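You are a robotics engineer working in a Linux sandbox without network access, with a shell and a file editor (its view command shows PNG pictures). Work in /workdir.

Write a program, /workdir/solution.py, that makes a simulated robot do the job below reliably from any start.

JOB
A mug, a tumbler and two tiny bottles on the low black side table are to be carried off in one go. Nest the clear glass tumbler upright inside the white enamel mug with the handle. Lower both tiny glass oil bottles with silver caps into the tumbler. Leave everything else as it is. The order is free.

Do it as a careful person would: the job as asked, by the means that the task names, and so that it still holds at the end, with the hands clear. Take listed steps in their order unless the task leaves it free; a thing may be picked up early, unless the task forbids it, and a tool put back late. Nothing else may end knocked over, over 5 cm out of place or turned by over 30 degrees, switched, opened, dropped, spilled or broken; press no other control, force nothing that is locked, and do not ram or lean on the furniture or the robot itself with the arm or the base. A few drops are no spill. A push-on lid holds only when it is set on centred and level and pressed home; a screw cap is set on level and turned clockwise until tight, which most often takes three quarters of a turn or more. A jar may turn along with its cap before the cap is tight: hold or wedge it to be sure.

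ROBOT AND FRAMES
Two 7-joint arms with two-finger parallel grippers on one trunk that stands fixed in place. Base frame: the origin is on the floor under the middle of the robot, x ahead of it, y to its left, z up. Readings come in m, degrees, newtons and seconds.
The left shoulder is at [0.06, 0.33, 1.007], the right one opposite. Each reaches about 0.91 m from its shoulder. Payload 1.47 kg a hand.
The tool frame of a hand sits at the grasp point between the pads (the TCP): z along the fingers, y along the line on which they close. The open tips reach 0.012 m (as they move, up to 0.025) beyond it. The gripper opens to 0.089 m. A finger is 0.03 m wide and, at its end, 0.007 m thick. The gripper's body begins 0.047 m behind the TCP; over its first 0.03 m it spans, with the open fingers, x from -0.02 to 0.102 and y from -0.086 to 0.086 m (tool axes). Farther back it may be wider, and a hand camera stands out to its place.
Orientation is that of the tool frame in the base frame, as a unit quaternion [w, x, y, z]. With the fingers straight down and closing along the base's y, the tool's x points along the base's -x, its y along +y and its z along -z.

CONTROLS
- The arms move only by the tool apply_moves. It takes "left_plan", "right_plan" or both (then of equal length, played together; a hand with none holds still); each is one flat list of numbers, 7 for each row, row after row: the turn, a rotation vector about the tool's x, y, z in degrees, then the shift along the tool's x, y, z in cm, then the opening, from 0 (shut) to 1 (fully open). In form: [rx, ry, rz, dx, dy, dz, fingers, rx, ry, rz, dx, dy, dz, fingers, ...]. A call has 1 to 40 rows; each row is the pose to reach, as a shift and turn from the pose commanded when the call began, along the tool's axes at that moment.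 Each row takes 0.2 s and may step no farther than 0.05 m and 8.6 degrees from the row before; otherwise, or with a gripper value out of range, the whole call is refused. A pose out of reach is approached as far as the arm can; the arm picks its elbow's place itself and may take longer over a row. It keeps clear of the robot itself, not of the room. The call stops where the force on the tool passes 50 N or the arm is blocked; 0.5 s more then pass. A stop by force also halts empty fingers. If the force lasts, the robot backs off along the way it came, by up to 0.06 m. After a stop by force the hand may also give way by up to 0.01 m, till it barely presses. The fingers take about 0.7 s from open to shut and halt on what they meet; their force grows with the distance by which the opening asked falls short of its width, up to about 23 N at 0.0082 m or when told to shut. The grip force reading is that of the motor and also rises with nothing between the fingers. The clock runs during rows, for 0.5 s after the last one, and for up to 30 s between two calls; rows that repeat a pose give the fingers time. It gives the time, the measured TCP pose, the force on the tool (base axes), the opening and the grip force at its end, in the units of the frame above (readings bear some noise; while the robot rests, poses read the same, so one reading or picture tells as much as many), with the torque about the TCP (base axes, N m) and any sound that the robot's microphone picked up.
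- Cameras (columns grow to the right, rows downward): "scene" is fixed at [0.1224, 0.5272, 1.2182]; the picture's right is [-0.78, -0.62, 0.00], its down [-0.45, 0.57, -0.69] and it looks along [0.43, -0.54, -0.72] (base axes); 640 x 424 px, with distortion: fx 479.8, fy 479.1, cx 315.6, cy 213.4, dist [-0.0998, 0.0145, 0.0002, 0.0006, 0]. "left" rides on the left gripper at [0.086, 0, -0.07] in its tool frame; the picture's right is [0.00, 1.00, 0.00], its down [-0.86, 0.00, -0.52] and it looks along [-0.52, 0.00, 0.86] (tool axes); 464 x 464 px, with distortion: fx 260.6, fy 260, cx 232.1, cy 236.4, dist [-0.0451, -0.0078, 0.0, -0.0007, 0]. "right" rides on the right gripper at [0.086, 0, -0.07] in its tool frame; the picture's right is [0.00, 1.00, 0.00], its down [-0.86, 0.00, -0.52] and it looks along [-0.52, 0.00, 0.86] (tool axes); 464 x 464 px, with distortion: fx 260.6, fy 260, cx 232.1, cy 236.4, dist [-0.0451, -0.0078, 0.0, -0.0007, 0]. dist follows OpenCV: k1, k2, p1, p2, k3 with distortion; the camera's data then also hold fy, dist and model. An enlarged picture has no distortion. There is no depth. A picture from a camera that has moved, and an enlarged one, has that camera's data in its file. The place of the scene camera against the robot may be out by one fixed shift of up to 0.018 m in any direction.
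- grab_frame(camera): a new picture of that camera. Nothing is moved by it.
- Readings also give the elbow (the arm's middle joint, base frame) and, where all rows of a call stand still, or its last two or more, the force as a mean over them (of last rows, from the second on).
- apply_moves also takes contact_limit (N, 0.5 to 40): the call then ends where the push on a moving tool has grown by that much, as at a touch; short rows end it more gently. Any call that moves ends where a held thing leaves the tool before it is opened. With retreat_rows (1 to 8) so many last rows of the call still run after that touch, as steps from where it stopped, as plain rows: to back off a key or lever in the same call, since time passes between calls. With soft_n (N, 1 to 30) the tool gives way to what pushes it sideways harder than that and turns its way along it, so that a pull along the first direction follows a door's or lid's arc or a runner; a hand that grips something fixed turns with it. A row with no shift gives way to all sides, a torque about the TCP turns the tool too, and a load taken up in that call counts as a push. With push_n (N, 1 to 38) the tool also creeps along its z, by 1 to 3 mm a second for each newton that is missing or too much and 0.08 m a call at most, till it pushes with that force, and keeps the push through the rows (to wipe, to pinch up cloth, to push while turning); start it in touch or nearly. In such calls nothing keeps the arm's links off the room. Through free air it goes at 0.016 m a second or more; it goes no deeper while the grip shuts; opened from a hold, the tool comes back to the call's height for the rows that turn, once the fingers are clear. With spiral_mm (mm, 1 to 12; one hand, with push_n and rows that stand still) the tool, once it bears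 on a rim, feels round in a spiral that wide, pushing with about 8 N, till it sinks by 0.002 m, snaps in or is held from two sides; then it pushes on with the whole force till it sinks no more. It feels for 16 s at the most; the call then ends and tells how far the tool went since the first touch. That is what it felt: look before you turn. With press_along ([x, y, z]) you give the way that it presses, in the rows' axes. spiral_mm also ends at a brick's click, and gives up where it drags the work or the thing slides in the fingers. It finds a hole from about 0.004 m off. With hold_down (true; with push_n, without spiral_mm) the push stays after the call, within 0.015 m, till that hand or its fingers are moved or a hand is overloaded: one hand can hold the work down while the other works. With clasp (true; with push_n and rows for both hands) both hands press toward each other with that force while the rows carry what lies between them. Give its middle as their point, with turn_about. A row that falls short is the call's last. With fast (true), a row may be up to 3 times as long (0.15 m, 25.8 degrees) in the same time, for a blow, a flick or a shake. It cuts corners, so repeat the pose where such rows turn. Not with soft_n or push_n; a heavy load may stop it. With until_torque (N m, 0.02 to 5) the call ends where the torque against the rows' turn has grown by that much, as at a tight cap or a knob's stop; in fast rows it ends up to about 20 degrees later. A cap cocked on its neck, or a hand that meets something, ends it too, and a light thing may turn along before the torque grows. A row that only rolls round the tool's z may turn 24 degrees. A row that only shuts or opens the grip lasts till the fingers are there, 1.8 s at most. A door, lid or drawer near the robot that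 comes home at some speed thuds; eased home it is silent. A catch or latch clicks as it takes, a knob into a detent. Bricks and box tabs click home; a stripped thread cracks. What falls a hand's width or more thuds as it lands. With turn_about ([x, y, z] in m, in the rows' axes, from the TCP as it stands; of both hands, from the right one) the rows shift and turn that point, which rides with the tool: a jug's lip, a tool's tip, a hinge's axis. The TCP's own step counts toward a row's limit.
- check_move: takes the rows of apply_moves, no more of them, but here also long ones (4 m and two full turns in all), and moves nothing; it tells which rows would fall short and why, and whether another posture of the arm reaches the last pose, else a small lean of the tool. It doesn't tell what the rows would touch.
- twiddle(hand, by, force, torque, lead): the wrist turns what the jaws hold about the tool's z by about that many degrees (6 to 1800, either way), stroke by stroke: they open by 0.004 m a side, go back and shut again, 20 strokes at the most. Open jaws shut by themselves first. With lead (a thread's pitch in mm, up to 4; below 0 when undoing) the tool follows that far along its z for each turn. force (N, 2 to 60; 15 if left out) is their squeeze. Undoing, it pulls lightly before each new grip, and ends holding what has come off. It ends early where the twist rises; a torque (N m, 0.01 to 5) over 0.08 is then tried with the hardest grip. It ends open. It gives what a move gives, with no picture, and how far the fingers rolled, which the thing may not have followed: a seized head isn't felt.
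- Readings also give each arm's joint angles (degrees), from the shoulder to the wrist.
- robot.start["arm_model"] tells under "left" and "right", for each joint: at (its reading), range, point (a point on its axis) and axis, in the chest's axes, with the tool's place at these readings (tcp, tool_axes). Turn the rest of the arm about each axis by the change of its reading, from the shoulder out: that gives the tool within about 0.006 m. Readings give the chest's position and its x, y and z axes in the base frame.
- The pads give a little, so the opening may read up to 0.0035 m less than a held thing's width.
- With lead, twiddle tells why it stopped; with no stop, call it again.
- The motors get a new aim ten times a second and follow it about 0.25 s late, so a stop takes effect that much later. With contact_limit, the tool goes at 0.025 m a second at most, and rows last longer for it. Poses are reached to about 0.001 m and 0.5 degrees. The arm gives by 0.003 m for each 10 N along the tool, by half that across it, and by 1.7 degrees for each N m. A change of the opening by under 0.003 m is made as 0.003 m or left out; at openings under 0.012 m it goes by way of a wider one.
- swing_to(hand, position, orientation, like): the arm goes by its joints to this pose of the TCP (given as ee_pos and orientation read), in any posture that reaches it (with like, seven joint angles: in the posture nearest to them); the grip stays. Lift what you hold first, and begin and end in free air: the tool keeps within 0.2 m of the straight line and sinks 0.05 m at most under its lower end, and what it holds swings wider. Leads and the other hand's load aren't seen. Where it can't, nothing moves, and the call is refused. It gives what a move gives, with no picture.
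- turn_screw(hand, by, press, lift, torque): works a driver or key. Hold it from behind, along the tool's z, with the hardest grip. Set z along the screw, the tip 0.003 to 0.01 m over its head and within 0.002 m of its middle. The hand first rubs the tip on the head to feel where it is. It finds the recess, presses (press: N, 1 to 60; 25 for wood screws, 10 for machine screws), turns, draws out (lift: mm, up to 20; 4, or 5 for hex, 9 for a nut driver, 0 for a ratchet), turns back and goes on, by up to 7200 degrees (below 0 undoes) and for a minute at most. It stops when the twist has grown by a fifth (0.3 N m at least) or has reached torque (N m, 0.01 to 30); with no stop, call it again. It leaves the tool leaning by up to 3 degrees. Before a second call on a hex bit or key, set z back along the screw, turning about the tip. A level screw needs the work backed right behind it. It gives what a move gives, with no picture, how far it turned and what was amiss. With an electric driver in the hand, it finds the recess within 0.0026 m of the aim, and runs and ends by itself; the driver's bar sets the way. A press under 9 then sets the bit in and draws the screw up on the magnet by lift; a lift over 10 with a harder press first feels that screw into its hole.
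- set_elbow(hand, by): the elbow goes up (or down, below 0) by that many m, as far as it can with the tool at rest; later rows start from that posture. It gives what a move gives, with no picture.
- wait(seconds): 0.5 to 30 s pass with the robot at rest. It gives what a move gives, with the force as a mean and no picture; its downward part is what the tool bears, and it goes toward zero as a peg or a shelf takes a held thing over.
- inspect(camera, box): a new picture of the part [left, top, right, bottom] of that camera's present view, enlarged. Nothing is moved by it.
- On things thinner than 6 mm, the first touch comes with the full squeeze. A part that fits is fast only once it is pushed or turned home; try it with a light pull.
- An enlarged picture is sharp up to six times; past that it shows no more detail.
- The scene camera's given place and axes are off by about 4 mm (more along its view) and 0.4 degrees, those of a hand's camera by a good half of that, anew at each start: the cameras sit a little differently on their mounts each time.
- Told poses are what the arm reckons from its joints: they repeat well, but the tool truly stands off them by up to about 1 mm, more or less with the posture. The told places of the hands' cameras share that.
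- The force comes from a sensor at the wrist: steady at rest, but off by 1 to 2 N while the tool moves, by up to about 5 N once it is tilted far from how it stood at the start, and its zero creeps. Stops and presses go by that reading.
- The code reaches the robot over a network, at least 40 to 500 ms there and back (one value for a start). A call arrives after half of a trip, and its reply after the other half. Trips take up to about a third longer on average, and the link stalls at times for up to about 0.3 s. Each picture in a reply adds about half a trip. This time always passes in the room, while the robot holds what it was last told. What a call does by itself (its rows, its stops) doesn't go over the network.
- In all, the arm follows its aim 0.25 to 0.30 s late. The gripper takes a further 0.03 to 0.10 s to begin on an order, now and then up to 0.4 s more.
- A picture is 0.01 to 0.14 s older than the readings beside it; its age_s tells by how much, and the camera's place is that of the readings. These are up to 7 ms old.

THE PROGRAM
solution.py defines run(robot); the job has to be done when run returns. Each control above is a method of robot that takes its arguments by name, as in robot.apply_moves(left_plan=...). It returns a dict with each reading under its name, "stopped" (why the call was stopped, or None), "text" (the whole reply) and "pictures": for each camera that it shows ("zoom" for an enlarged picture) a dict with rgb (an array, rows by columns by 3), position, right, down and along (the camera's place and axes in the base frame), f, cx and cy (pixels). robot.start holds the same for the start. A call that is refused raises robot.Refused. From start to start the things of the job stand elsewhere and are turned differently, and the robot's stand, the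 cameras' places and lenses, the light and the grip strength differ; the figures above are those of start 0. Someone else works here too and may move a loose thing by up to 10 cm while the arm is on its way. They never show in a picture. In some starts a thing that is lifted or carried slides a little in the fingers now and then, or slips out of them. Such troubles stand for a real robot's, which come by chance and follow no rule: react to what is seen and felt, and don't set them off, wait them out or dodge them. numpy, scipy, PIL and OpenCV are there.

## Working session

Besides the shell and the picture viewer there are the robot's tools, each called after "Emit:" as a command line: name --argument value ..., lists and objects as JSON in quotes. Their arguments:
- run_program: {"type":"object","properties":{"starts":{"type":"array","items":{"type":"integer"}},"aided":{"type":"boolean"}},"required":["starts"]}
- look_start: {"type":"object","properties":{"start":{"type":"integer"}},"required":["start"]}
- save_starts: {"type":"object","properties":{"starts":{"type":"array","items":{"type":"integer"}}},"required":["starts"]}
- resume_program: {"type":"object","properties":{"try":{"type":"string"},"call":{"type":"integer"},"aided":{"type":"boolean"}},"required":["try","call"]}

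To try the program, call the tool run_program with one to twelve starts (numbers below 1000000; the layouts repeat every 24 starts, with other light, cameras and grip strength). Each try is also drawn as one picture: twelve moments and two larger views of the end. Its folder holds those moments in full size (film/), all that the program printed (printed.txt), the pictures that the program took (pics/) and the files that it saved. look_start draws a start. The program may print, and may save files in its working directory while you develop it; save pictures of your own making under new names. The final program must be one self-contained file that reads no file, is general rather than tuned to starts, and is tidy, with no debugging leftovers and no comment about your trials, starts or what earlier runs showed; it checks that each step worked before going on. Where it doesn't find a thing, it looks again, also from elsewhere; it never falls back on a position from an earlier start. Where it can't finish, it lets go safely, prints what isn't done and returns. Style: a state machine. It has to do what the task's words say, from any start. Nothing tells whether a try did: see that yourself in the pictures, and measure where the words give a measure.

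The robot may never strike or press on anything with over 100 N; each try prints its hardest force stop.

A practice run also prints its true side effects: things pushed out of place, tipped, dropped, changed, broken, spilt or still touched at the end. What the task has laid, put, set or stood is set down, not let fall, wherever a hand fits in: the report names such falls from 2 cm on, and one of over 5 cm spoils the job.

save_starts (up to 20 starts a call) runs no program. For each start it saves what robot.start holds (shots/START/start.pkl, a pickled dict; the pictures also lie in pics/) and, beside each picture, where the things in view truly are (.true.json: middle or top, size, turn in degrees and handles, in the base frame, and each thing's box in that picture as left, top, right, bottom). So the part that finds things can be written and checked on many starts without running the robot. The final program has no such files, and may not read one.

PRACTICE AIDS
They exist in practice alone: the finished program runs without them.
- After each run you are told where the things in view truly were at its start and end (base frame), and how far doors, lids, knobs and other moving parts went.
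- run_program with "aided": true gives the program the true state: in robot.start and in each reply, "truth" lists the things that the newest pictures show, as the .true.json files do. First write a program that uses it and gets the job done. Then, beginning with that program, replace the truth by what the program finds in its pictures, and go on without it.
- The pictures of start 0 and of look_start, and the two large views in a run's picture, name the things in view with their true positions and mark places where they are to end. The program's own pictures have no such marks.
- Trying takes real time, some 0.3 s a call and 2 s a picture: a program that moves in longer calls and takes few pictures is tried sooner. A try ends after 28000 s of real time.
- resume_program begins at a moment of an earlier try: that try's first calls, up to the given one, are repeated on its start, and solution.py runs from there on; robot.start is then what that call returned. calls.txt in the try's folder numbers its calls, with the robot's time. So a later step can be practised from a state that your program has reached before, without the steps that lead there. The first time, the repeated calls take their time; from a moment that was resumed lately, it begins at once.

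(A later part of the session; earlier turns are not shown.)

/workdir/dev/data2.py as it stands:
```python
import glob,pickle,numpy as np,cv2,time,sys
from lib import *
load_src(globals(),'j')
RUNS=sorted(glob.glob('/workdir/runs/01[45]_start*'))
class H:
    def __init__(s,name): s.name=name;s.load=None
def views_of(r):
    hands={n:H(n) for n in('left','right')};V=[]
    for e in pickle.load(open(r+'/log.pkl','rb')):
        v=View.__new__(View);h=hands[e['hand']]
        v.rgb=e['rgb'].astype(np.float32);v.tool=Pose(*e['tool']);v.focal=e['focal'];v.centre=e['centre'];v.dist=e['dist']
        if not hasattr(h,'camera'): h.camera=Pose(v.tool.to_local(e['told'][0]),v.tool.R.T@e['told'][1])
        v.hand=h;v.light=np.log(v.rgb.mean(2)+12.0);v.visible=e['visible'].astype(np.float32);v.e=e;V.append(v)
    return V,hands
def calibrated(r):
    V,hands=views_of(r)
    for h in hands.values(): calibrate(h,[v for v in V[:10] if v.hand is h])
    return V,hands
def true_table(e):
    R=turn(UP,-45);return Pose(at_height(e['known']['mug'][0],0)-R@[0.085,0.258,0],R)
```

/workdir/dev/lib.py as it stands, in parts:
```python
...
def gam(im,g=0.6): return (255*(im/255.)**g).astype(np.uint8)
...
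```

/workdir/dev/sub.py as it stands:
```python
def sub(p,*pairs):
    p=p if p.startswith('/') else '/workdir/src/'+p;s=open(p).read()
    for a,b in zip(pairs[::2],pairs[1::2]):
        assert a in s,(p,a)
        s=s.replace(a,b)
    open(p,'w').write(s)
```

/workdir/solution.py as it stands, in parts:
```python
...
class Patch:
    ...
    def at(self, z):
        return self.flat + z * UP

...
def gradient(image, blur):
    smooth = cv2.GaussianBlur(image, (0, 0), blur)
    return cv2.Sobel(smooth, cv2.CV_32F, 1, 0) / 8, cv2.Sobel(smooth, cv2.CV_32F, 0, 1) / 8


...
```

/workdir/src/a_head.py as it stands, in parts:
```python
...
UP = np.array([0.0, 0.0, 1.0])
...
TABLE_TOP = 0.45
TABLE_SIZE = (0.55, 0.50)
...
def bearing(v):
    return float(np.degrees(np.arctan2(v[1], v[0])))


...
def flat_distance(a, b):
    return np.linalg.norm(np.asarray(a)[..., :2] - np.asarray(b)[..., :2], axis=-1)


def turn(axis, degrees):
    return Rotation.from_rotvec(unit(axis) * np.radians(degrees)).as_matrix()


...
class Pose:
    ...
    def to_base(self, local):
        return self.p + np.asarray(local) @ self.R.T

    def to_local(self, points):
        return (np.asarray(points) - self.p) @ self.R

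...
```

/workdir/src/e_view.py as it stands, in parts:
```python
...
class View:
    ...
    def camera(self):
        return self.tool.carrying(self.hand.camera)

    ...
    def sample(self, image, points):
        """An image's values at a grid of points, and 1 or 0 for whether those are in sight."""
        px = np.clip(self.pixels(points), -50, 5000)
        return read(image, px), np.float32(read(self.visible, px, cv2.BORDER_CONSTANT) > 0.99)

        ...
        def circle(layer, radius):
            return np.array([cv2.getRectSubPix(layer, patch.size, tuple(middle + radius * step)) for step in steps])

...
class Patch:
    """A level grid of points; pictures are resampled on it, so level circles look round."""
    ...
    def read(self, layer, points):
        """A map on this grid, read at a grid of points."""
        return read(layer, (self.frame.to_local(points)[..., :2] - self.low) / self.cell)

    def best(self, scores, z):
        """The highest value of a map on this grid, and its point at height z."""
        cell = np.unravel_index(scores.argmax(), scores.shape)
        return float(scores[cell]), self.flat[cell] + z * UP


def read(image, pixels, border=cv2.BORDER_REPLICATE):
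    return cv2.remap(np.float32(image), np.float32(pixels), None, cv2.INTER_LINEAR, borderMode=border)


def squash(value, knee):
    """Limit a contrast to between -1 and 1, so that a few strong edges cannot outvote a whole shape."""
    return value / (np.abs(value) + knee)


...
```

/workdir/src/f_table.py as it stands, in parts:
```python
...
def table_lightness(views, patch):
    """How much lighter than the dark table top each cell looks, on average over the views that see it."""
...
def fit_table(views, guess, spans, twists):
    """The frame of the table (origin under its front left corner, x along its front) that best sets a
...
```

```bash
cd /workdir/dev; cat lib.py; cat > t9.py <<'E'
from data2 import *
ims=[]
for r in RUNS:
    V,hands=views_of(r);G=true_table(V[9].e)
    guess=Pose(np.array([0.3,0.15,0]),turn(UP,-45))
    print(r[-8:],G.p.round(3),guess.to_local(G.p).round(3),[v.tool.p.round(2) for v in V[:4]])
    patch=Patch(guess,(-0.73,-0.73),(1.15,1.15),0.4/48)
    L,seen=table_lightness(V[:4],patch)
    im=cv2.cvtColor(np.uint8(np.clip(L*160,0,255)),cv2.COLOR_GRAY2BGR);im[~seen]=(60,0,0)
    T,s=fit_table(V[:4],guess,(0.4,),(45,))
    for P,c in((G,(0,255,0)),(T,(0,0,255))):
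        q=(guess.to_local(P.to_base([[0,0,0],[.55,0,0],[.55,.5,0],[0,.5,0]]))[:,:2]-patch.low)/patch.cell
        cv2.polylines(im,[q.round().astype(np.int32)],True,c,1)
    im=cv2.resize(im[::-1],None,fx=1.7,fy=1.7);cv2.putText(im,f"{r[-7:]} {s:.2f}",(5,20),0,0.6,(255,255,255));ims.append(im)
cv2.imwrite('t.jpg',np.vstack([np.hstack(ims[i:i+4]) for i in(0,4,8)]))
E
python3 t9.py
```

```text
import json,pickle,numpy as np,cv2
from scipy.spatial.transform import Rotation as Rot
S=np.sqrt(.5)
U=np.array([S,-S,0]);V=np.array([S,S,0]);Z=np.array([0,0,1.])
RR=np.stack([U,V,Z],1)
def start(s): return pickle.load(open(f'/workdir/shots/{s}/start.pkl','rb'))
def truth(s):
    th={}
    for c in ['scene','left','right']:
        for t in json.load(open(f'/workdir/shots/{s}/pics/000_{c}.true.json'))['things']:
            th[(t['name'],tuple(t['centre']))]=t
    return list(th.values())
def origin(s):
    m=[t for t in truth(s) if t['name']=='enamel mug'][0]['centre']
    g=0.05*S
    o0=np.array([0.4674,0.2822,0])
    d=np.round((np.array(m)[:2]-[0.456,0.2935])/g)*g
    return o0+[d[0],d[1],0]
def r2b(s,p): return origin(s)+np.asarray(p,float)@RR.T
def b2r(s,p): return (np.asarray(p,float)-origin(s))@RR
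def proj(c,P):
    P=np.asarray(P,float)-c['position']
    x=P@np.array(c['right']);y=P@np.array(c['down']);z=P@np.array(c['along'])
    x=x/z;y=y/z
    if 'dist' in c and c['dist'] is not None:
        k1,k2,p1,p2,k3=c['dist'];r=np.minimum(x*x+y*y,2.5)
        g=1+k1*r+k2*r*r+k3*r**3
        x,y=x*g+2*p1*x*y+p2*(r+2*x*x),y*g+p1*(r+2*y*y)+2*p2*x*y
    return np.stack([c['f']*x+c['cx'],c.get('fy',c['f'])*y+c['cy']],-1)
def ray(c,px):
    K=np.array([[c['f'],0,c['cx']],[0,c.get('fy',c['f']),c['cy']],[0,0,1]])
    p=cv2.undistortPointsIter(np.array(px,float).reshape(-1,1,2),K,np.array(c.get('dist',[0]*5),float),None,None,(3,30,1e-9))[:,0]
    d=p[:,:1]*np.array(c['right'])+p[:,1:]*np.array(c['down'])+np.array(c['along'])
    d/=np.linalg.norm(d,axis=1,keepdims=True)
    return d[0] if np.ndim(px)==1 else d
def onz(c,px,z):
    d=ray(c,px);return c['position']+d*((z-c['position'][2])/d[...,2])[...,None]
def tri(os_,ds):
    A=0;b=0
    for o,d in zip(os_,ds):
        M=np.eye(3)-np.outer(d,d);A=A+M;b=b+M@o
    p=np.linalg.solve(A,b)
    return p,[np.linalg.norm(np.cross(p-o,d)) for o,d in zip(os_,ds)]
def loadpic(p):
    c=json.load(open(p[:-4]+'.json'))
    for k in ['position','right','down','along']: c[k]=np.array(c[k])
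    c['rgb']=cv2.imread(p)[...,::-1].copy();return c
def gam(im,g=0.6): return (255*(im/255.)**g).astype(np.uint8)
import glob
def load_src(g,upto='zz'):
    for f in sorted(glob.glob('/workdir/src/*.py')):
        if f.split('/')[-1][0]<=upto: exec(compile(open(f).read(),f,'exec'),g)
4_start0 [0.225 0.159 0.   ] [-0.06  -0.047  0.   ] [array([0.36, 0.16, 0.8 ]), array([ 0.57, -0.12,  0.82]), array([0.36, 0.16, 0.96]), array([ 0.56, -0.12,  0.96])]
_start21 [0.225 0.16  0.   ] [-0.061 -0.046  0.   ] [array([0.41, 0.21, 0.75]), array([ 0.52, -0.16,  0.8 ]), array([0.41, 0.21, 0.96]), array([ 0.52, -0.16,  0.96])]
4_start3 [0.296 0.089 0.   ] [ 0.04  -0.046  0.   ] [array([0.58, 0.28, 0.85]), array([ 0.44, -0.24,  0.78]), array([0.58, 0.28, 0.96]), array([ 0.44, -0.24,  0.96])]
4_start9 [0.26  0.266 0.   ] [-0.111  0.054  0.   ] [array([0.58, 0.27, 0.84]), array([ 0.62, -0.23,  0.83]), array([0.58, 0.27, 0.96]), array([ 0.62, -0.23,  0.96])]
_start10 [0.119 0.266 0.   ] [-0.21  -0.046  0.   ] [array([0.33, 0.39, 0.86]), array([ 0.46, -0.03,  0.8 ]), array([0.33, 0.39, 0.96]), array([ 0.46, -0.03,  0.96])]
_start11 [0.119 0.266 0.   ] [-0.21  -0.046  0.   ] [array([0.35, 0.3 , 0.85]), array([ 0.64, -0.09,  0.82]), array([0.35, 0.3 , 0.96]), array([ 0.64, -0.09,  0.96])]
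_start14 [0.296 0.089 0.   ] [ 0.04  -0.046  0.   ] [array([0.58, 0.26, 0.84]), array([ 0.57, -0.23,  0.82]), array([0.58, 0.26, 0.96]), array([ 0.57, -0.23,  0.96])]
_start19 [0.119 0.266 0.   ] [-0.21  -0.046  0.   ] [array([0.5 , 0.37, 0.76]), array([ 0.46, -0.02,  0.81]), array([0.5 , 0.37, 0.96]), array([ 0.46, -0.02,  0.96])]
5_start2 [0.225 0.16  0.   ] [-0.061 -0.046  0.   ] [array([0.35, 0.17, 0.83]), array([ 0.51, -0.13,  0.86]), array([0.35, 0.17, 0.96]), array([ 0.51, -0.13,  0.96])]
_start23 [0.225 0.16  0.   ] [-0.061 -0.046  0.   ] [array([0.35, 0.18, 0.79]), array([ 0.36, -0.14,  0.84]), array([0.35, 0.18, 0.96]), array([ 0.36, -0.15,  0.96])]
5_start4 [0.225 0.16  0.   ] [-0.061 -0.046  0.   ] [array([0.36, 0.17, 0.77]), array([ 0.57, -0.25,  0.76]), array([0.36, 0.16, 0.96]), array([ 0.57, -0.25,  0.96])]
5_start6 [0.154 0.372 0.   ] [-0.261  0.054  0.   ] [array([0.39, 0.51, 0.76]), array([0.51, 0.01, 0.82]), array([0.39, 0.51, 0.96]), array([0.51, 0.01, 0.96])]
```

View /workdir/dev/t.jpg

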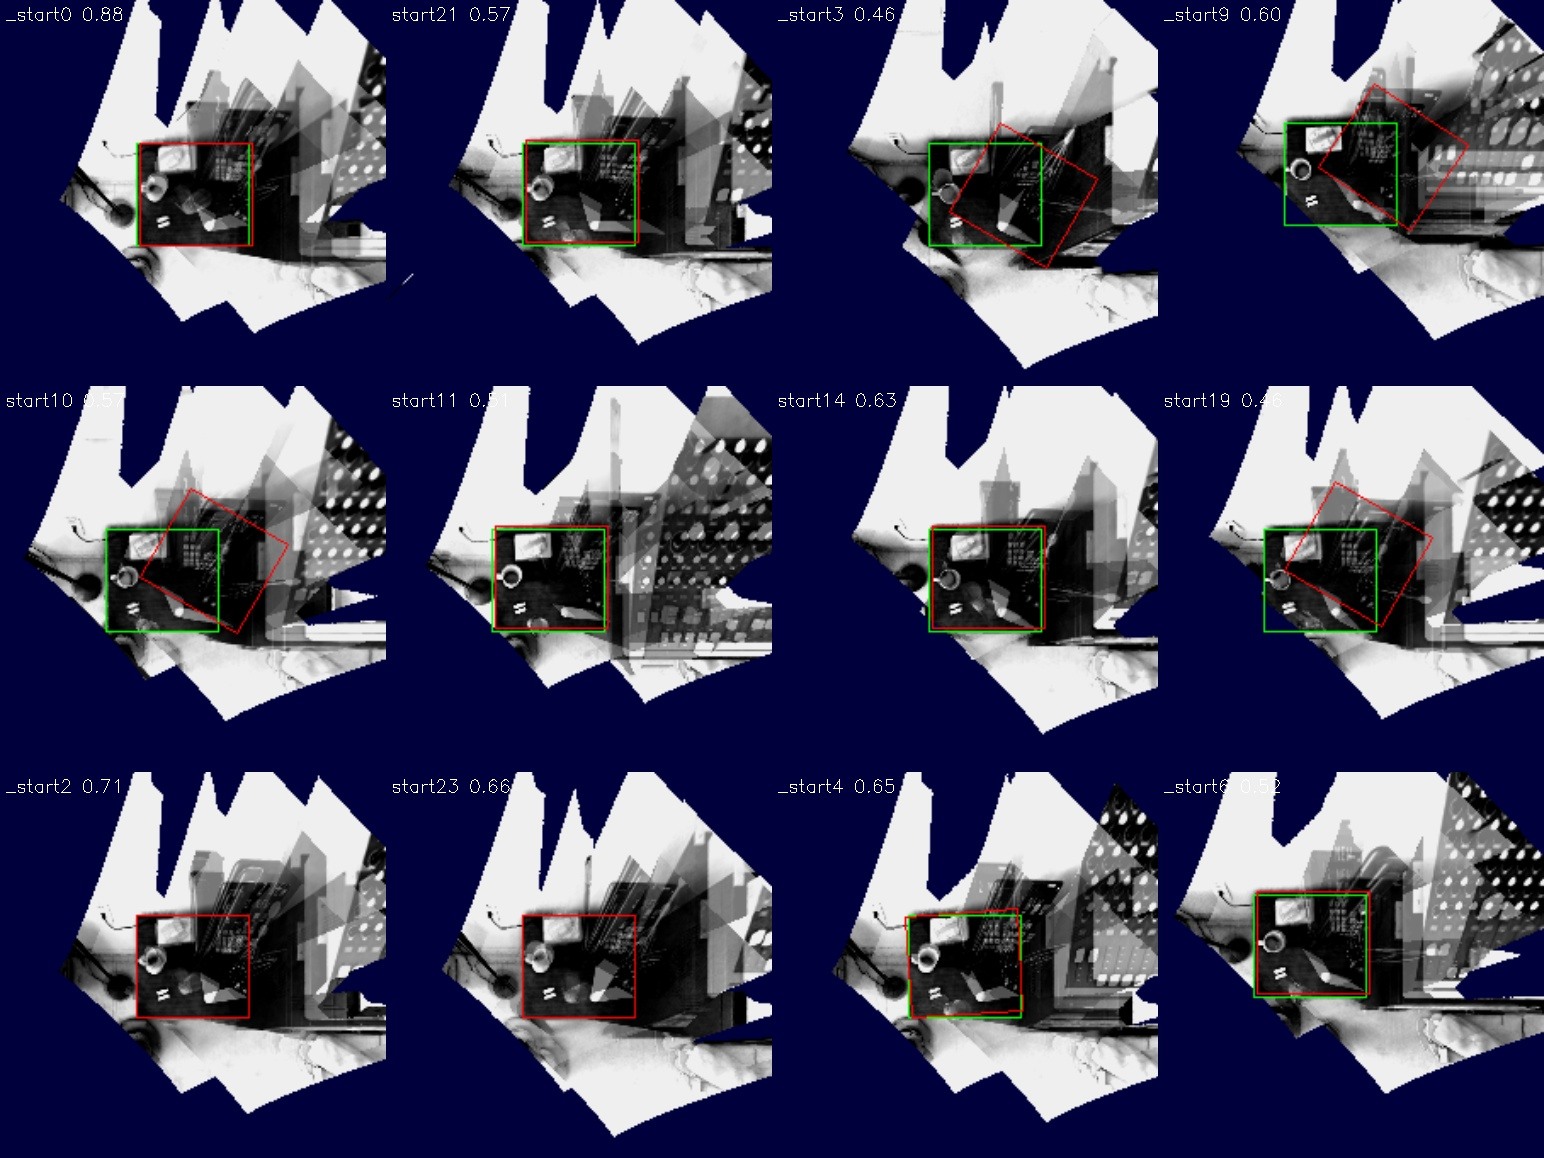

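```bash
cd /workdir/dev; cat > /workdir/src/f_table.py <<'E'
# ---------------------------------------------------------------- finding the table

def table_lightness(views, patch):
    """How much lighter than the dark table top each cell looks, on average over the views that see it."""
    total, count = 0.0, 1e-3
    for view in views:
        light, seen = view.sample(view.light, patch.at(TABLE_TOP))
        if seen.any():
            total = total + seen * np.clip(np.exp(light - np.percentile(light[seen > 0], 20)) - 1, 0, 1.5)
            count = count + seen
    return total / count, count > 0.5


def fit_table(views, guess, span, twist):
    """Frames of the table (origin under its front left corner, x along its front) that set a dark top
    against lighter ground: (fit, frame) for each of a range of turns round `guess`, the best first."""
    width, depth = TABLE_SIZE
    share = np.linspace(0.03, 0.97, 20)[:, None]
    edges = np.array([share * [0.7 * width, 0, 0], share * [0, depth, 0], share * [0.4 * width, 0, 0] + [0, depth, 0]])
    outward = np.array([[0, -1, 0], [-1, 0, 0], [0, 1, 0]])[:, None]
    top = np.array([(x, y, 0) for x in np.linspace(0.03, width - 0.03, 8) for y in np.linspace(0.03, 0.22, 4)])
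    border = span + 0.4 * np.sin(np.radians(twist)) + 0.05
    patch = Patch(guess, (-border, -border), (0.75 + span, 0.75 + span), max(span / 48, 0.0015))
    lightness, seen = table_lightness(views, patch)
    lightness = cv2.GaussianBlur(lightness, (0, 0), 1.5)
    places = Patch(guess, (-span, -span), (span, span), span / 24).flat.reshape(-1, 1, 3)
    found = []
    for yaw in twist * np.linspace(-1, 1, 25):
        R = turn(UP, yaw) @ guess.R
        inner, outer = (places + (edges + way * 2 * patch.cell * outward).reshape(-1, 3) @ R.T for way in (-1, 1))
        steps = (patch.read(lightness, outer) - patch.read(lightness, inner)) * patch.read(seen, inner)
        steps = squash(steps, 0.5).reshape(len(places), len(edges), -1).mean(2)
        fit = steps[:, :2].min(1) + steps.mean(1) - 0.5 * patch.read(lightness, places + top @ R.T).mean(1)
        found.append((float(fit.max()), Pose(places[fit.argmax(), 0], R)))
    return sorted(found, key=lambda pair: -pair[0])


E
cat > t8.py <<'E'
from data2 import *
E=[]
for r in RUNS:
    V,hands=views_of(r);t=time.time();G=true_table(V[9].e)
    for W in (V[:4],V[:4]+V[5:9:3]):
        t=time.time()
        rough=fit_table(W,Pose(np.array([0.3,0.15,0]),turn(UP,-45)),0.4,45)
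        fine=[fit_table(W,g,0.04,4)[0] for _,g in rough[:6]]
        s,T=max(fine,key=lambda p:p[0]);t=time.time()-t
        print(f"{r[-7:]} {(1000*G.to_local(T.p)[:2]).round(1)} {bearing(T.R[:,0])+45:.2f} {s:.2f} {t:.1f}s",[(round(a[0],2),round(b[0],2),round(bearing(a[1].R[:,0])+45)) for a,b in zip(rough,fine)])
E
python3 t8.py
```

```text
_start0 [ 3.8 -2.5] 0.25 0.76 2.9s [(0.88, 0.75, 0), (0.86, 0.75, 4), (0.83, 0.76, -4), (0.71, 0.33, 7), (0.59, 0.25, -8), (0.54, 0.16, 11)]
_start0 [ 3.8 -2.5] 0.25 0.69 3.0s [(0.87, 0.69, 4), (0.87, 0.69, 0), (0.81, 0.69, -4), (0.67, 0.3, 7), (0.62, 0.23, -8), (0.5, 0.14, 11)]
start21 [0.5 0.9] -0.33 0.59 2.8s [(0.57, 0.59, 0), (0.55, 0.59, 4), (0.54, 0.59, -4), (0.47, 0.09, -26), (0.45, 0.12, -22), (0.45, 0.14, -41)]
start21 [3.1 0.2] -0.08 0.58 2.8s [(0.58, 0.57, 0), (0.58, 0.57, 4), (0.54, 0.58, -4), (0.42, 0.08, -30), (0.42, 0.08, -34), (0.41, 0.11, -26)]
_start3 [166.8 -22.5] 4.00 0.14 2.7s [(0.46, 0.09, -30), (0.45, 0.14, 0), (0.45, 0.09, -8), (0.45, 0.11, -4), (0.44, 0.12, -26), (0.43, 0.1, -11)]
_start3 [110.4 226.1] -23.58 0.17 3.0s [(0.49, 0.14, 0), (0.49, 0.14, -4), (0.46, 0.11, -8), (0.44, 0.17, -26), (0.44, 0.08, -11), (0.44, 0.16, -22)]
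_start9 [9.1 4. ] 0.25 0.33 2.8s [(0.6, 0.18, -34), (0.58, 0.17, -30), (0.58, 0.18, -38), (0.51, 0.18, -41), (0.49, 0.16, -26), (0.4, 0.33, -4)]
_start9 [0.1 3. ] -0.42 0.45 3.0s [(0.57, 0.45, 0), (0.57, 0.15, -34), (0.55, 0.14, -30), (0.53, 0.15, -38), (0.51, 0.45, -4), (0.5, 0.45, 4)]
start10 [0.4 0.9] -1.00 0.41 2.7s [(0.57, 0.15, -30), (0.55, 0.15, -26), (0.52, 0.39, 4), (0.52, 0.41, 0), (0.5, 0.14, -34), (0.5, 0.15, -22)]
start10 [-1.8  3.9] -1.42 0.46 3.0s [(0.6, 0.45, 0), (0.57, 0.34, 4), (0.56, 0.46, -4), (0.55, 0.13, -30), (0.52, 0.13, -26), (0.49, 0.13, -34)]
start11 [12.  -3.4] 0.42 0.65 2.7s [(0.51, 0.64, 0), (0.48, 0.65, 4), (0.47, 0.16, -26), (0.46, 0.17, -30), (0.45, 0.11, -19), (0.44, 0.12, -11)]
start11 [-1.2  2.5] -1.00 0.51 2.9s [(0.55, 0.51, 0), (0.5, 0.47, 4), (0.48, 0.51, -4), (0.45, 0.11, -26), (0.45, 0.13, -19), (0.43, 0.12, -30)]
start14 [ 0.1 -0.8] -0.33 0.41 2.8s [(0.63, 0.41, 0), (0.61, 0.41, -4), (0.6, 0.41, 4), (0.55, 0.21, -8), (0.45, 0.13, -11), (0.44, 0.13, -30)]
start14 [ 6.9 -7.1] 1.08 0.39 3.0s [(0.68, 0.39, 0), (0.64, 0.34, -4), (0.64, 0.39, 4), (0.58, 0.21, -8), (0.48, 0.13, -11), (0.45, 0.2, -30)]
start19 [153.9 306.3] -42.25 0.19 2.8s [(0.46, 0.12, -30), (0.46, 0.19, -45), (0.44, 0.13, -26), (0.42, 0.19, -41), (0.42, 0.11, -22), (0.4, 0.09, -34)]
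start19 [ 1.8 -1.4] -0.42 0.36 3.1s [(0.55, 0.35, 0), (0.5, 0.11, -30), (0.49, 0.35, 4), (0.45, 0.11, -26), (0.45, 0.36, -4), (0.44, 0.1, -34)]
_start2 [-3.9 -4.3] -0.42 0.59 2.8s [(0.71, 0.59, 0), (0.64, 0.59, 4), (0.63, 0.59, -4), (0.58, 0.17, -19), (0.56, 0.18, -15), (0.55, 0.25, 7)]
_start2 [-3.8 -3.7] -0.42 0.50 2.8s [(0.66, 0.5, 0), (0.65, 0.49, 4), (0.6, 0.5, -4), (0.53, 0.12, -19), (0.51, 0.24, 7), (0.51, 0.12, -15)]
start23 [1.5 0.9] 0.25 0.43 2.7s [(0.66, 0.42, 0), (0.61, 0.43, 4), (0.57, 0.43, -4), (0.53, 0.15, 7), (0.43, 0.11, -8), (0.41, -0.03, -22)]
start23 [0.5 0.9] -0.00 0.48 2.8s [(0.68, 0.48, 4), (0.67, 0.48, 0), (0.61, 0.48, -4), (0.53, 0.16, 7), (0.43, 0.19, -8), (0.39, 0.14, -34)]
_start4 [ 2.2 -2.5] 0.67 0.51 2.6s [(0.65, 0.51, 4), (0.64, 0.51, 0), (0.55, 0.49, -4), (0.48, 0.21, -22), (0.46, 0.22, -19), (0.45, 0.23, 7)]
_start4 [ 1.3 -1.3] 0.25 0.50 2.8s [(0.63, 0.5, 4), (0.62, 0.5, 0), (0.54, 0.5, -4), (0.45, 0.21, 7), (0.44, 0.15, -41), (0.43, 0.13, -38)]
_start6 [-4.4 -0.5] -0.67 0.38 2.7s [(0.52, 0.38, 0), (0.5, 0.18, -30), (0.49, 0.17, -26), (0.49, 0.18, -34), (0.46, 0.36, 4), (0.46, 0.16, -8)]
_start6 [-2.7  4.2] -0.42 0.49 2.8s [(0.65, 0.48, 0), (0.59, 0.49, 4), (0.57, 0.49, -4), (0.47, 0.14, -30), (0.46, 0.14, -34), (0.45, 0.15, -26)]
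```

```bash
cd /workdir/dev; cat > t9.py <<'E'
from data2 import *
ims=[]
for r in [RUNS[2],RUNS[7],RUNS[6]]:
    V,hands=views_of(r);G=true_table(V[9].e)
    patch=Patch(G,(-0.25,-0.25),(0.75,0.7),0.003)
    row=[]
    for W in (V[:4],V[:10],V[2:3],V[8:9]):
        L,seen=table_lightness(W,patch)
        im=cv2.cvtColor(np.uint8(np.clip(L*160,0,255)),cv2.COLOR_GRAY2BGR);im[~seen]=(60,0,0)
        if len(W)==1:
            im=np.uint8(np.dstack([W[0].sample(W[0].rgb[...,k],patch.at(.45))[0] for k in (2,1,0)]));im=gam(im);im[~seen]=0
        q=(np.array([[0,0],[.55,0],[.55,.5],[0,.5]])-patch.low)/patch.cell
        for p in q: cv2.circle(im,tuple(p.round().astype(int)),3,(0,255,0),1)
        row.append(im[::-1])
    ims.append(np.hstack(row))
cv2.imwrite('t.jpg',np.vstack(ims))
E
python3 t9.py
```

```text
(no output)
```

View /workdir/dev/t.jpg

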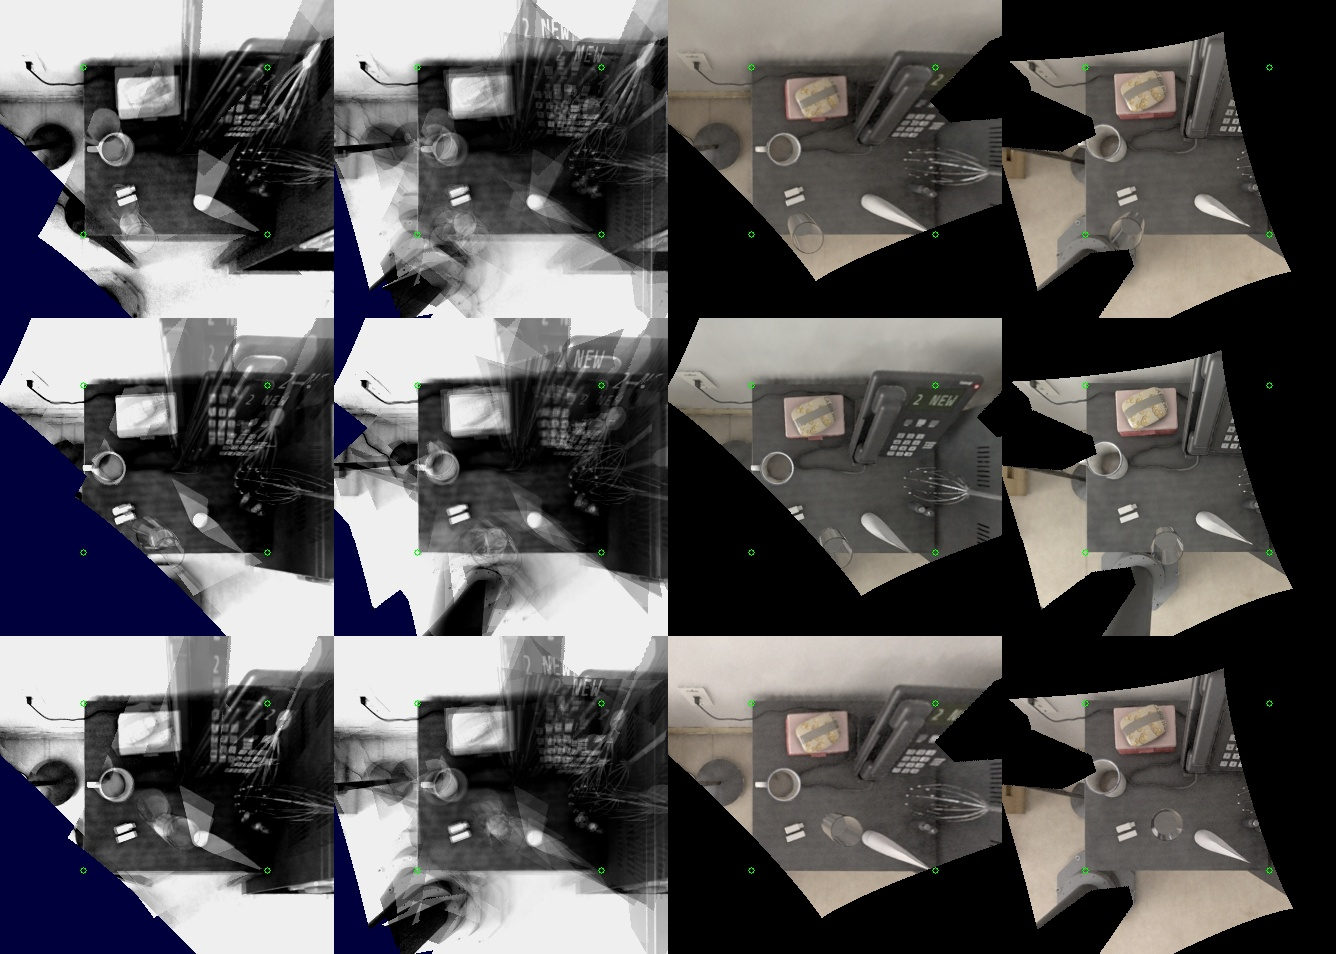

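```bash
cd /workdir/dev; cat > /workdir/src/f_table.py <<'E'
# ---------------------------------------------------------------- finding the table

def table_maps(views, patch):
    """For each cell at the table's height, on average over the views that see it: the two components of
    the slope toward lighter ground, and how much lighter than the dark table top it is."""
    total, count = np.zeros((*patch.flat.shape[:2], 3)), 0.5
    for view in views:
        light, seen = view.sample(view.light, patch.at(TABLE_TOP))
        if seen.any():
            slope = np.dstack(np.gradient(cv2.GaussianBlur(light, (0, 0), 1.0))[::-1])
            slope /= np.linalg.norm(slope, axis=2, keepdims=True) + KNEE
            lighter = np.clip(light - np.percentile(light[seen > 0], 20), 0, 1)
            total += seen[..., None] * np.dstack([slope, lighter])
            count = count + seen[..., None]
    return total / count


def fit_table(views, guess, span, twists, cell):
    """The frame of the table (origin under its front left corner, x along its front) within `span` of
    a guess that best sets a dark top against lighter ground, and how well it does."""
    width, depth = TABLE_SIZE
    border = span + 0.1 + 0.6 * np.sin(np.radians(twists.max()))
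    ground = Patch(guess, (-border, -border), (width + border, depth + border), cell)
    maps, size = table_maps(views, ground), round(2 * span / cell)

    def mean_over(layer, x, y, across, deep):
        """For each place of the corner, the mean of a layer over a rectangle of the table."""
        means = cv2.blur(layer, (int(across / cell) + 1, int(deep / cell) + 1), anchor=(0, 0))
        return means[round(y / cell):, round(x / cell):][:size, :size]

    found = []
    for twist in twists:
        spin = turn(UP, twist)
        patch = Patch(Pose(guess.p, spin @ guess.R), (-span, -span), (width + span, depth + span), cell)
        rightward, backward, lighter = cv2.split(ground.read(maps, patch.flat) @ np.float32(spin))
        front, left = -mean_over(backward, 0, 0, 0.7 * width, 0), -mean_over(rightward, 0, 0, 0, depth)
        back = mean_over(backward, 0, depth, 0.4 * width, 0)
        fit, corner = patch.best(SCORE(front, left, back, mean_over(lighter, 0, 0, width, depth / 2)), 0)
        found.append((fit, Pose(corner, patch.frame.R)))
    return max(found, key=lambda pair: pair[0])


E
cat > t8.py <<'E'
from data2 import *
import lib
D=[views_of(r)[0] for r in RUNS]
for KNEE in (0.02,0.05):
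  for name,SCORE in dict(a=lambda f,l,b,d:f+l+b/2-d,b=lambda f,l,b,d:np.minimum(f,l)+(f+l+b)/3-d/2).items():
    print(KNEE,name)
    for r,V in zip(RUNS,D):
        G=true_table(V[9].e);t=time.time();W=V[:4]
        g=Pose(np.array([0.3,0.15,0]),turn(UP,-45))
        s,T=fit_table(W,g,0.4,np.arange(-45,45.1,1.5),0.005);t=time.time()-t
        s2,T2=fit_table(W,g,0.4,np.r_[-45:-6:1.5,7.5:45.1:1.5],0.005)
        print(f"  {r[-7:]} {(1000*G.to_local(T.p)[:2]).round(1)} {bearing(T.R[:,0])+45:.2f} {s:.2f} other {s2:.2f} {t:.1f}s")
E
python3 t8.py
```

```text
0.02 aTraceback (most recent call last):
  File "/workdir/dev/t8.py", line 10, in <module>
    s,T=fit_table(W,g,0.4,np.arange(-45,45.1,1.5),0.005);t=time.time()-t
        ~~~~~~~~~^^^^^^^^^^^^^^^^^^^^^^^^^^^^^^^^^^^^^^^
  File "/workdir/src/f_table.py", line 24, in fit_table
    maps, size = table_maps(views, ground), round(2 * span / cell)
                 ~~~~~~~~~~^^^^^^^^^^^^^^^
  File "/workdir/src/f_table.py", line 11, in table_maps
    slope /= np.linalg.norm(slope, axis=2, keepdims=True) + KNEE
                                                            ^^^^
NameError: name 'KNEE' is not defined
```

```bash
cd /workdir/dev; sed -i 's/^import lib/import data2/; s/    print(KNEE,name)/    print(KNEE,name);data2.KNEE=KNEE;data2.SCORE=SCORE/' t8.py; python3 t8.py
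```

```text
0.02 a
  _start0 [6.  0.2] 1.50 1.37 other 0.87 0.3s
  start21 [5.5 0.9] -0.00 1.09 other 0.75 0.3s
  _start3 [15.8 33.8] 3.00 0.81 other 0.70 0.3s
  _start9 [19.2  3.8] 1.50 0.99 other 0.71 0.3s
  start10 [5.4 0.9] -0.00 1.04 other 0.77 0.3s
  start11 [10.4  0.9] -0.00 1.13 other 0.63 0.3s
  start14 [5.1 0.9] -0.00 1.06 other 0.81 0.3s
  start19 [120.4   0.9] -0.00 0.78 other 0.67 0.3s
  _start2 [ 1.8 -5.7] 1.50 1.19 other 0.82 0.3s
  start23 [-10.8  -2.3] -1.50 0.92 other 0.70 0.3s
  _start4 [ 6.7 -0.6] 1.50 1.16 other 0.70 0.3s
  _start6 [0.6 1.2] -0.00 1.07 other 0.70 0.3s
0.02 b
  _start0 [ 6.1 -4.8] 1.50 1.14 other 0.61 0.3s
  start21 [5.5 0.9] -0.00 0.94 other 0.53 0.3s
  _start3 [ 19.  -26.2] 3.00 0.63 other 0.58 0.3s
  _start9 [19.2  3.8] 1.50 0.81 other 0.55 0.3s
  start10 [ 25.3 -23.9] 4.50 0.79 other 0.64 0.3s
  start11 [15.4  0.9] -0.00 0.90 other 0.51 0.3s
  start14 [5.1 0.9] -0.00 0.89 other 0.69 0.3s
  start19 [5.4 0.9] -0.00 0.52 other 0.49 0.3s
  _start2 [ 1.8 -5.7] 1.50 0.93 other 0.66 0.3s
  start23 [-10.8  -2.3] -1.50 0.81 other 0.57 0.3s
  _start4 [ 6.8 -5.6] 1.50 0.91 other 0.51 0.3s
  _start6 [0.6 1.2] -0.00 0.77 other 0.51 0.3s
0.05 a
  _start0 [-0.2  1.6] -0.00 1.14 other 0.70 0.3s
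  start21 [5.5 0.9] -0.00 0.88 other 0.54 0.3s
  _start3 [16.9 13.8] 3.00 0.57 other 0.48 0.3s
  _start9 [10.7  6.2] -0.00 0.76 other 0.54 0.3s
  start10 [5.4 0.9] -0.00 0.84 other 0.55 0.3s
  start11 [10.4  0.9] -0.00 0.97 other 0.44 0.3s
  start14 [5.1 0.9] -0.00 0.83 other 0.62 0.3s
  start19 [125.4   0.9] -0.00 0.61 other 0.51 0.3s
  _start2 [-4.5 -4.1] -0.00 0.96 other 0.64 0.3s
  start23 [-10.8  -2.3] -1.50 0.70 other 0.54 0.3s
  _start4 [0.5 0.9] -0.00 0.95 other 0.54 0.3s
  _start6 [0.6 1.2] -0.00 0.87 other 0.50 0.3s
0.05 b
  _start0 [ 6.1 -4.8] 1.50 0.95 other 0.45 0.3s
  start21 [5.5 0.9] -0.00 0.76 other 0.39 0.2s
  _start3 [ 19.  -26.2] 3.00 0.48 other 0.41 0.3s
  _start9 [19.3 -1.2] 1.50 0.62 other 0.43 0.3s
  start10 [ 25.3 -23.9] 4.50 0.61 other 0.48 0.3s
  start11 [10.4  0.9] -0.00 0.76 other 0.35 0.3s
  start14 [-6.  5.] -1.50 0.70 other 0.52 0.3s
  start19 [5.4 0.9] -0.00 0.41 other 0.36 0.3s
  _start2 [ 0.5 -4.1] -0.00 0.75 other 0.50 0.3s
  start23 [-10.8  -2.3] -1.50 0.63 other 0.41 0.3s
  _start4 [ 6.8 -5.6] 1.50 0.72 other 0.38 0.3s
  _start6 [0.6 1.2] -0.00 0.62 other 0.38 0.3s
```

```bash
cd /workdir/dev; PYTHONPATH=. python3 - <<'E'
from sub import sub
sub('f_table.py',"            lighter =","            slope -= cv2.GaussianBlur(slope, (0, 0), HP)\n            lighter =")
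E
cat > t8.py <<'E'
from data2 import *
import data2
D=[views_of(r)[0] for r in RUNS]
for KNEE,HP,cell in ((0.02,4,0.003),(0.05,4,0.003),(0.03,3,0.004)):
  for name,SCORE in dict(a=lambda f,l,b,d:f+l+b/2-d/2,b=lambda f,l,b,d:np.minimum(f,l)+(f+l+b)/3-d/3).items():
   for extra in (0,1):
    print(KNEE,HP,cell,name,extra);data2.KNEE=KNEE;data2.SCORE=SCORE;data2.HP=HP
    o=''
    for r,V in zip(RUNS,D):
        G=true_table(V[9].e);t=time.time();W=V[:4]+V[8:8+extra]
        g=Pose(np.array([0.3,0.15,0]),turn(UP,-45))
        s,T=fit_table(W,g,0.4,np.arange(-44.7,45.1,1),cell);t=time.time()-t
        s2,T2=fit_table(W,g,0.4,np.r_[-45:-4:1,4.5:45.1:1],cell)
        o+=f" [{1000*np.linalg.norm(G.p-T.p):.0f} {bearing(T.R[:,0])+45:.1f} {100*s:.0f}/{100*s2:.0f}]"
    print(o,round(t,1))
E
python3 t8.py
```

```text
0.02 4 0.003 a 0
 [5 0.3 64/33] [3 0.3 60/30] [26 1.3 41/38] [18 1.3 44/32] [2 -0.7 48/34] [12 0.3 64/30] [7 0.3 44/31] [41 4.3 41/42] [6 0.3 65/33] [42 2.3 34/32] [3 0.3 64/33] [4 -0.7 56/29] 1.1
0.02 4 0.003 a 1
 [5 0.3 66/30] [3 0.3 60/29] [137 2.3 37/33] [5 0.3 46/28] [3 -0.7 37/25] [9 0.3 55/25] [7 0.3 39/26] [7 0.3 34/34] [3 0.3 54/28] [24 1.3 31/29] [3 0.3 57/29] [4 0.3 58/28] 1.0
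0.02 4 0.003 b 0
 [11 1.3 52/25] [3 0.3 51/19] [137 2.3 30/26] [18 1.3 32/24] [5 -0.7 32/24] [12 0.3 50/23] [7 0.3 37/23] [41 4.3 30/31] [6 0.3 49/21] [44 2.3 29/19] [8 1.3 45/24] [4 -0.7 39/23] 1.3
0.02 4 0.003 b 1
 [5 0.3 51/20] [3 0.3 49/18] [137 2.3 32/23] [4 -0.7 33/23] [2 -0.7 26/21] [9 0.3 42/19] [7 0.3 33/19] [7 0.3 28/24] [6 0.3 42/24] [23 2.3 26/20] [8 1.3 40/20] [5 0.3 46/19] 1.1
0.05 4 0.003 a 0
 [6 0.3 61/29] [3 0.3 52/24] [26 1.3 32/27] [11 0.3 34/23] [2 -0.7 42/24] [12 0.3 57/21] [7 0.3 37/20] [43 4.3 32/32] [6 0.3 58/23] [450 -26.7 27/27] [3 0.3 55/23] [4 -0.7 46/19] 1.1
0.05 4 0.003 a 1
 [5 0.3 60/26] [3 0.3 51/23] [5 0.3 27/24] [4 -0.7 40/19] [3 -0.7 32/20] [9 0.3 47/16] [7 0.3 32/18] [7 0.3 29/25] [6 0.3 46/22] [3 0.3 26/23] [3 0.3 50/21] [4 0.3 46/18] 1.1
0.05 4 0.003 b 0
 [6 0.3 48/17] [4 0.3 42/14] [16 -0.7 22/17] [11 0.3 26/17] [2 -0.7 28/16] [12 0.3 46/15] [7 0.3 30/15] [35 3.3 23/24] [6 0.3 43/18] [411 -0.7 16/15] [3 0.3 37/16] [4 -0.7 31/15] 1.1
0.05 4 0.003 b 1
 [5 0.3 44/15] [1 -0.7 41/14] [346 -0.7 20/16] [4 -0.7 30/14] [2 -0.7 22/13] [6 0.3 38/13] [6 0.3 27/13] [7 0.3 25/17] [6 0.3 36/19] [10 1.3 15/14] [8 1.3 32/16] [4 0.3 36/12] 1.2
0.03 3 0.004 a 0
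 [9 1.3 51/26] [5 0.3 46/24] [417 21.3 31/32] [25 2.3 34/27] [2 -0.7 37/30] [15 0.3 50/29] [7 0.3 35/25] [129 2.3 34/35] [8 1.3 49/25] [9 -1.7 28/28] [2 0.3 53/27] [1 0.3 43/24] 0.6
0.03 3 0.004 a 1
 [5 0.3 53/23] [5 0.3 47/24] [133 3.3 29/28] [4 -0.7 41/25] [5 -0.7 29/20] [7 0.3 43/21] [16 1.3 30/23] [129 2.3 31/30] [3 0.3 43/24] [9 -1.7 27/23] [7 1.3 48/22] [4 0.3 48/21] 0.7
0.03 3 0.004 b 0
 [9 1.3 42/21] [5 0.3 40/15] [136 2.3 25/22] [139 3.3 27/21] [25 2.3 26/21] [17 1.3 38/23] [7 0.3 31/20] [45 4.3 23/26] [8 1.3 38/19] [43 3.3 21/17] [7 1.3 39/23] [3 -0.7 30/19] 0.7
0.03 3 0.004 b 1
 [9 1.3 42/18] [5 0.3 39/15] [136 2.3 25/19] [4 -0.7 29/20] [25 2.3 20/14] [7 0.3 34/15] [13 1.3 26/17] [2 -0.7 20/20] [9 1.3 34/20] [7 -0.7 20/16] [7 1.3 34/17] [4 0.3 39/15] 0.6
```

```bash
cd /workdir/dev; cat > t10.py <<'E'
from data2 import *
D=[views_of(r)[0] for r in RUNS]
cell=0.004;span=0.4
def maps(views,patch,knee,hp,sig):
    total, count = np.zeros((*patch.flat.shape[:2], 3)), 0.0
    for view in views:
        light, seen = view.sample(view.light, patch.at(TABLE_TOP))
        cam=view.camera.p;d=patch.at(TABLE_TOP)-cam
        steep=(cam[2]-TABLE_TOP)/np.linalg.norm(d,axis=2)
        w=seen*steep**4
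        slope = np.dstack(np.gradient(cv2.GaussianBlur(light, (0, 0), sig))[::-1])
        slope /= np.linalg.norm(slope, axis=2, keepdims=True) + knee
        if hp: slope-=cv2.GaussianBlur(slope,(0,0),hp)
        near=(seen>0)&(steep>0.6)
        lighter = np.clip((light - np.percentile(light[near], 15)-0.15)/0.5, 0, 1)
        total += w[..., None] * np.dstack([slope, lighter]);count = count + w[..., None]
    total[...,2]+=0.05*0.5
    return total/(count+0.05)
def feats(views,G,knee,hp,sig):
    guess=Pose(np.array([0.3,0.15,0]),turn(UP,-45));twists=np.arange(-29.6,30,1.2)
    width,depth=TABLE_SIZE;b=0.048
    border = span + 0.15 + 0.6 * np.sin(np.radians(twists.max()))
    ground = Patch(guess, (-border, -border), (width + border, depth + border), cell)
    M,size=maps(views,ground,knee,hp,sig),round(2*span/cell)
    def mo(layer,x,y,a,d):
        m=cv2.blur(layer,(int(a/cell)+1,int(d/cell)+1),anchor=(0,0));return m[round((y+b)/cell):,round((x+b)/cell):][:size,:size]
    F=[];Ok=[];Er=[]
    for t in twists:
        spin=turn(UP,t);patch=Patch(Pose(guess.p,spin@guess.R),(-span-b,-span-b),(width+span+b,depth+span+b),cell)
        r,k,l=cv2.split(ground.read(M,patch.flat)@np.float32(spin))
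        F.append([-mo(k,0,0,.7*width,0),-mo(r,0,0,0,depth),mo(k,0,depth,.4*width,0),mo(l,0,0,width,depth/2),
                  mo(l,0,-b,.7*width,b)-mo(l,0,0,.7*width,b),mo(l,-b,0,b,depth)-mo(l,0,0,b,depth),mo(l,0,depth,.4*width,b)-mo(l,0,depth-b,.4*width,b),
                  mo(l,0,-b,.7*width,b),mo(l,-b,0,b,depth),mo(l,0,depth,.4*width,b)])
        P=patch.flat[round(b/cell):,round(b/cell):][:size,:size]
        Er.append(np.maximum(flat_distance(P,G.p),flat_distance(P+patch.frame.R@[.55,.1,0],G.to_base([.55,.1,0]))))
    return np.moveaxis(np.array(F),1,0),np.array(Er)
SC=dict(edge=lambda F:F[0]+F[1]+F[2]/2-F[3]/2,
 band=lambda F:F[4]+F[5]+F[6]/2-F[3]/2,
 out=lambda F:F[7]+F[8]+F[9]/2-2*F[3],
 both=lambda F:F[0]+F[1]+F[2]/2+.5*(F[4]+F[5]+F[6]/2)-F[3]/2,
 both2=lambda F:F[0]+F[1]+F[2]/2+.3*(F[7]+F[8]+F[9]/2)-F[3],
 mn=lambda F:F[0]+F[1]+F[2]/2+np.minimum(F[0],F[1])+.5*(F[4]+F[5]+F[6]/2)-F[3]/2)
for knee,hp,sig in((0.05,4,1),(0.05,0,1)):
  for ex in (0,1):
    R={k:[] for k in SC}
    for V in D:
        F,Er=feats(V[:4]+V[8:8+ex],true_table(V[9].e),knee,hp,sig)
        for k,f in SC.items():
            s=f(F);R[k].append(f"[{1000*Er.ravel()[s.argmax()]:.0f} {100*s[Er<0.015].max():.0f}/{100*s[Er>0.05].max():.0f}]")
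    print(knee,hp,sig,ex)
    for k in SC: print('  ',k,*R[k])
E
time python3 t10.py
```

```text
0.05 4 1 0
   edge [5 77/39] [5 61/41] [18 17/30] [24 29/32] [8 48/37] [11 63/51] [7 45/38] [134 25/43] [7 65/38] [9 34/30] [5 69/45] [4 54/39]
   band [5 128/100] [10 82/66] [17 58/56] [513 49/66] [10 99/84] [273 70/71] [13 77/70] [240 51/72] [3 109/78] [6 95/71] [7 90/73] [13 94/81]
   out [5 170/153] [10 141/132] [127 102/130] [298 97/131] [10 143/136] [203 134/135] [138 123/137] [301 108/126] [7 148/129] [9 142/133] [9 150/139] [16 133/129]
   both [5 147/71] [5 108/64] [18 50/53] [16 62/60] [8 103/64] [11 104/74] [7 86/68] [271 53/64] [7 126/69] [9 88/62] [5 120/69] [4 103/73]
   both2 [5 130/76] [5 106/76] [159 48/67] [120 61/66] [8 93/75] [11 106/83] [7 84/77] [134 58/76] [7 113/76] [9 79/63] [5 116/81] [4 95/71]
   mn [5 183/78] [5 141/74] [18 55/66] [16 78/73] [8 118/78] [11 134/88] [10 114/76] [271 69/80] [7 154/79] [13 100/66] [5 141/78] [6 122/96]
0.05 4 1 1
   edge [7 73/39] [5 60/39] [18 22/26] [4 53/34] [5 39/29] [11 54/35] [11 42/30] [134 39/41] [3 52/31] [9 36/24] [5 59/39] [5 58/38]
   band [7 126/99] [12 83/68] [18 69/58] [12 80/66] [10 98/82] [13 75/69] [9 82/67] [14 73/70] [3 91/75] [7 97/74] [10 89/72] [13 98/84]
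   out [5 168/153] [10 146/137] [307 118/136] [184 123/131] [20 146/141] [10 144/142] [138 134/138] [47 134/135] [3 143/128] [9 145/135] [9 151/141] [12 144/136]
   both [7 141/73] [7 108/64] [9 62/49] [4 99/60] [5 93/57] [11 98/60] [11 83/60] [8 79/64] [3 105/60] [9 90/56] [5 109/65] [5 111/72]
   both2 [7 125/78] [5 106/78] [159 60/65] [4 92/67] [5 84/64] [7 99/67] [11 83/73] [8 80/74] [3 98/68] [9 82/62] [5 107/77] [5 103/69]
   mn [5 173/81] [5 138/73] [22 69/64] [4 122/72] [8 107/78] [11 125/82] [7 107/67] [8 103/80] [7 129/71] [9 102/60] [3 130/76] [5 139/95]
0.05 0 1 0
   edge [5 148/83] [5 118/75] [44 63/67] [120 73/76] [8 106/77] [11 115/79] [7 98/81] [127 58/76] [7 123/73] [5 85/69] [5 125/74] [4 109/77]
   band [5 128/100] [10 82/66] [17 58/56] [513 49/66] [10 99/84] [273 70/71] [13 77/70] [240 51/72] [3 109/78] [6 95/71] [7 90/73] [13 94/81]
   out [5 170/153] [10 141/132] [127 102/130] [298 97/131] [10 143/136] [203 134/135] [138 123/137] [301 108/126] [7 148/129] [9 142/133] [9 150/139] [16 133/129]
   both [5 217/127] [7 166/105] [36 99/97] [494 106/108] [5 161/114] [11 156/114] [6 141/113] [123 87/106] [7 184/109] [5 140/107] [5 176/108] [4 158/112]
   both2 [5 201/120] [7 163/115] [44 96/103] [120 105/110] [8 150/119] [11 158/114] [7 138/117] [123 91/111] [7 171/111] [5 130/98] [5 172/115] [4 150/115]
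   mn [5 282/149] [5 218/122] [18 114/109] [26 131/127] [8 185/135] [11 199/142] [10 190/133] [269 108/127] [7 232/121] [13 167/122] [5 214/119] [6 190/130]
0.05 0 1 1
   edge [7 143/78] [7 117/77] [35 74/66] [4 110/77] [5 98/71] [11 111/64] [11 95/74] [8 91/72] [3 109/67] [9 90/65] [5 115/73] [5 117/68]
   band [7 126/99] [12 83/68] [18 69/58] [12 80/66] [10 98/82] [13 75/69] [9 82/67] [14 73/70] [3 91/75] [7 97/74] [10 89/72] [13 98/84]
   out [5 168/153] [10 146/137] [307 118/136] [184 123/131] [20 146/141] [10 144/142] [138 134/138] [47 134/135] [3 143/128] [9 145/135] [9 151/141] [12 144/136]
   both [7 211/119] [7 166/104] [9 115/97] [4 156/107] [5 152/110] [11 155/99] [5 140/105] [7 132/102] [3 162/99] [9 143/100] [5 165/103] [5 170/111]
   both2 [7 195/117] [7 164/116] [35 112/104] [4 149/111] [5 143/113] [11 156/101] [7 137/111] [8 133/106] [3 155/104] [9 136/93] [5 163/112] [5 162/109]
   mn [5 269/142] [5 213/120] [9 132/105] [4 198/126] [5 177/116] [11 196/118] [7 184/121] [8 173/128] [7 204/117] [9 174/115] [3 200/115] [5 214/130]
real	0m36.150s
user	0m34.560s
sys	0m3.406s
```

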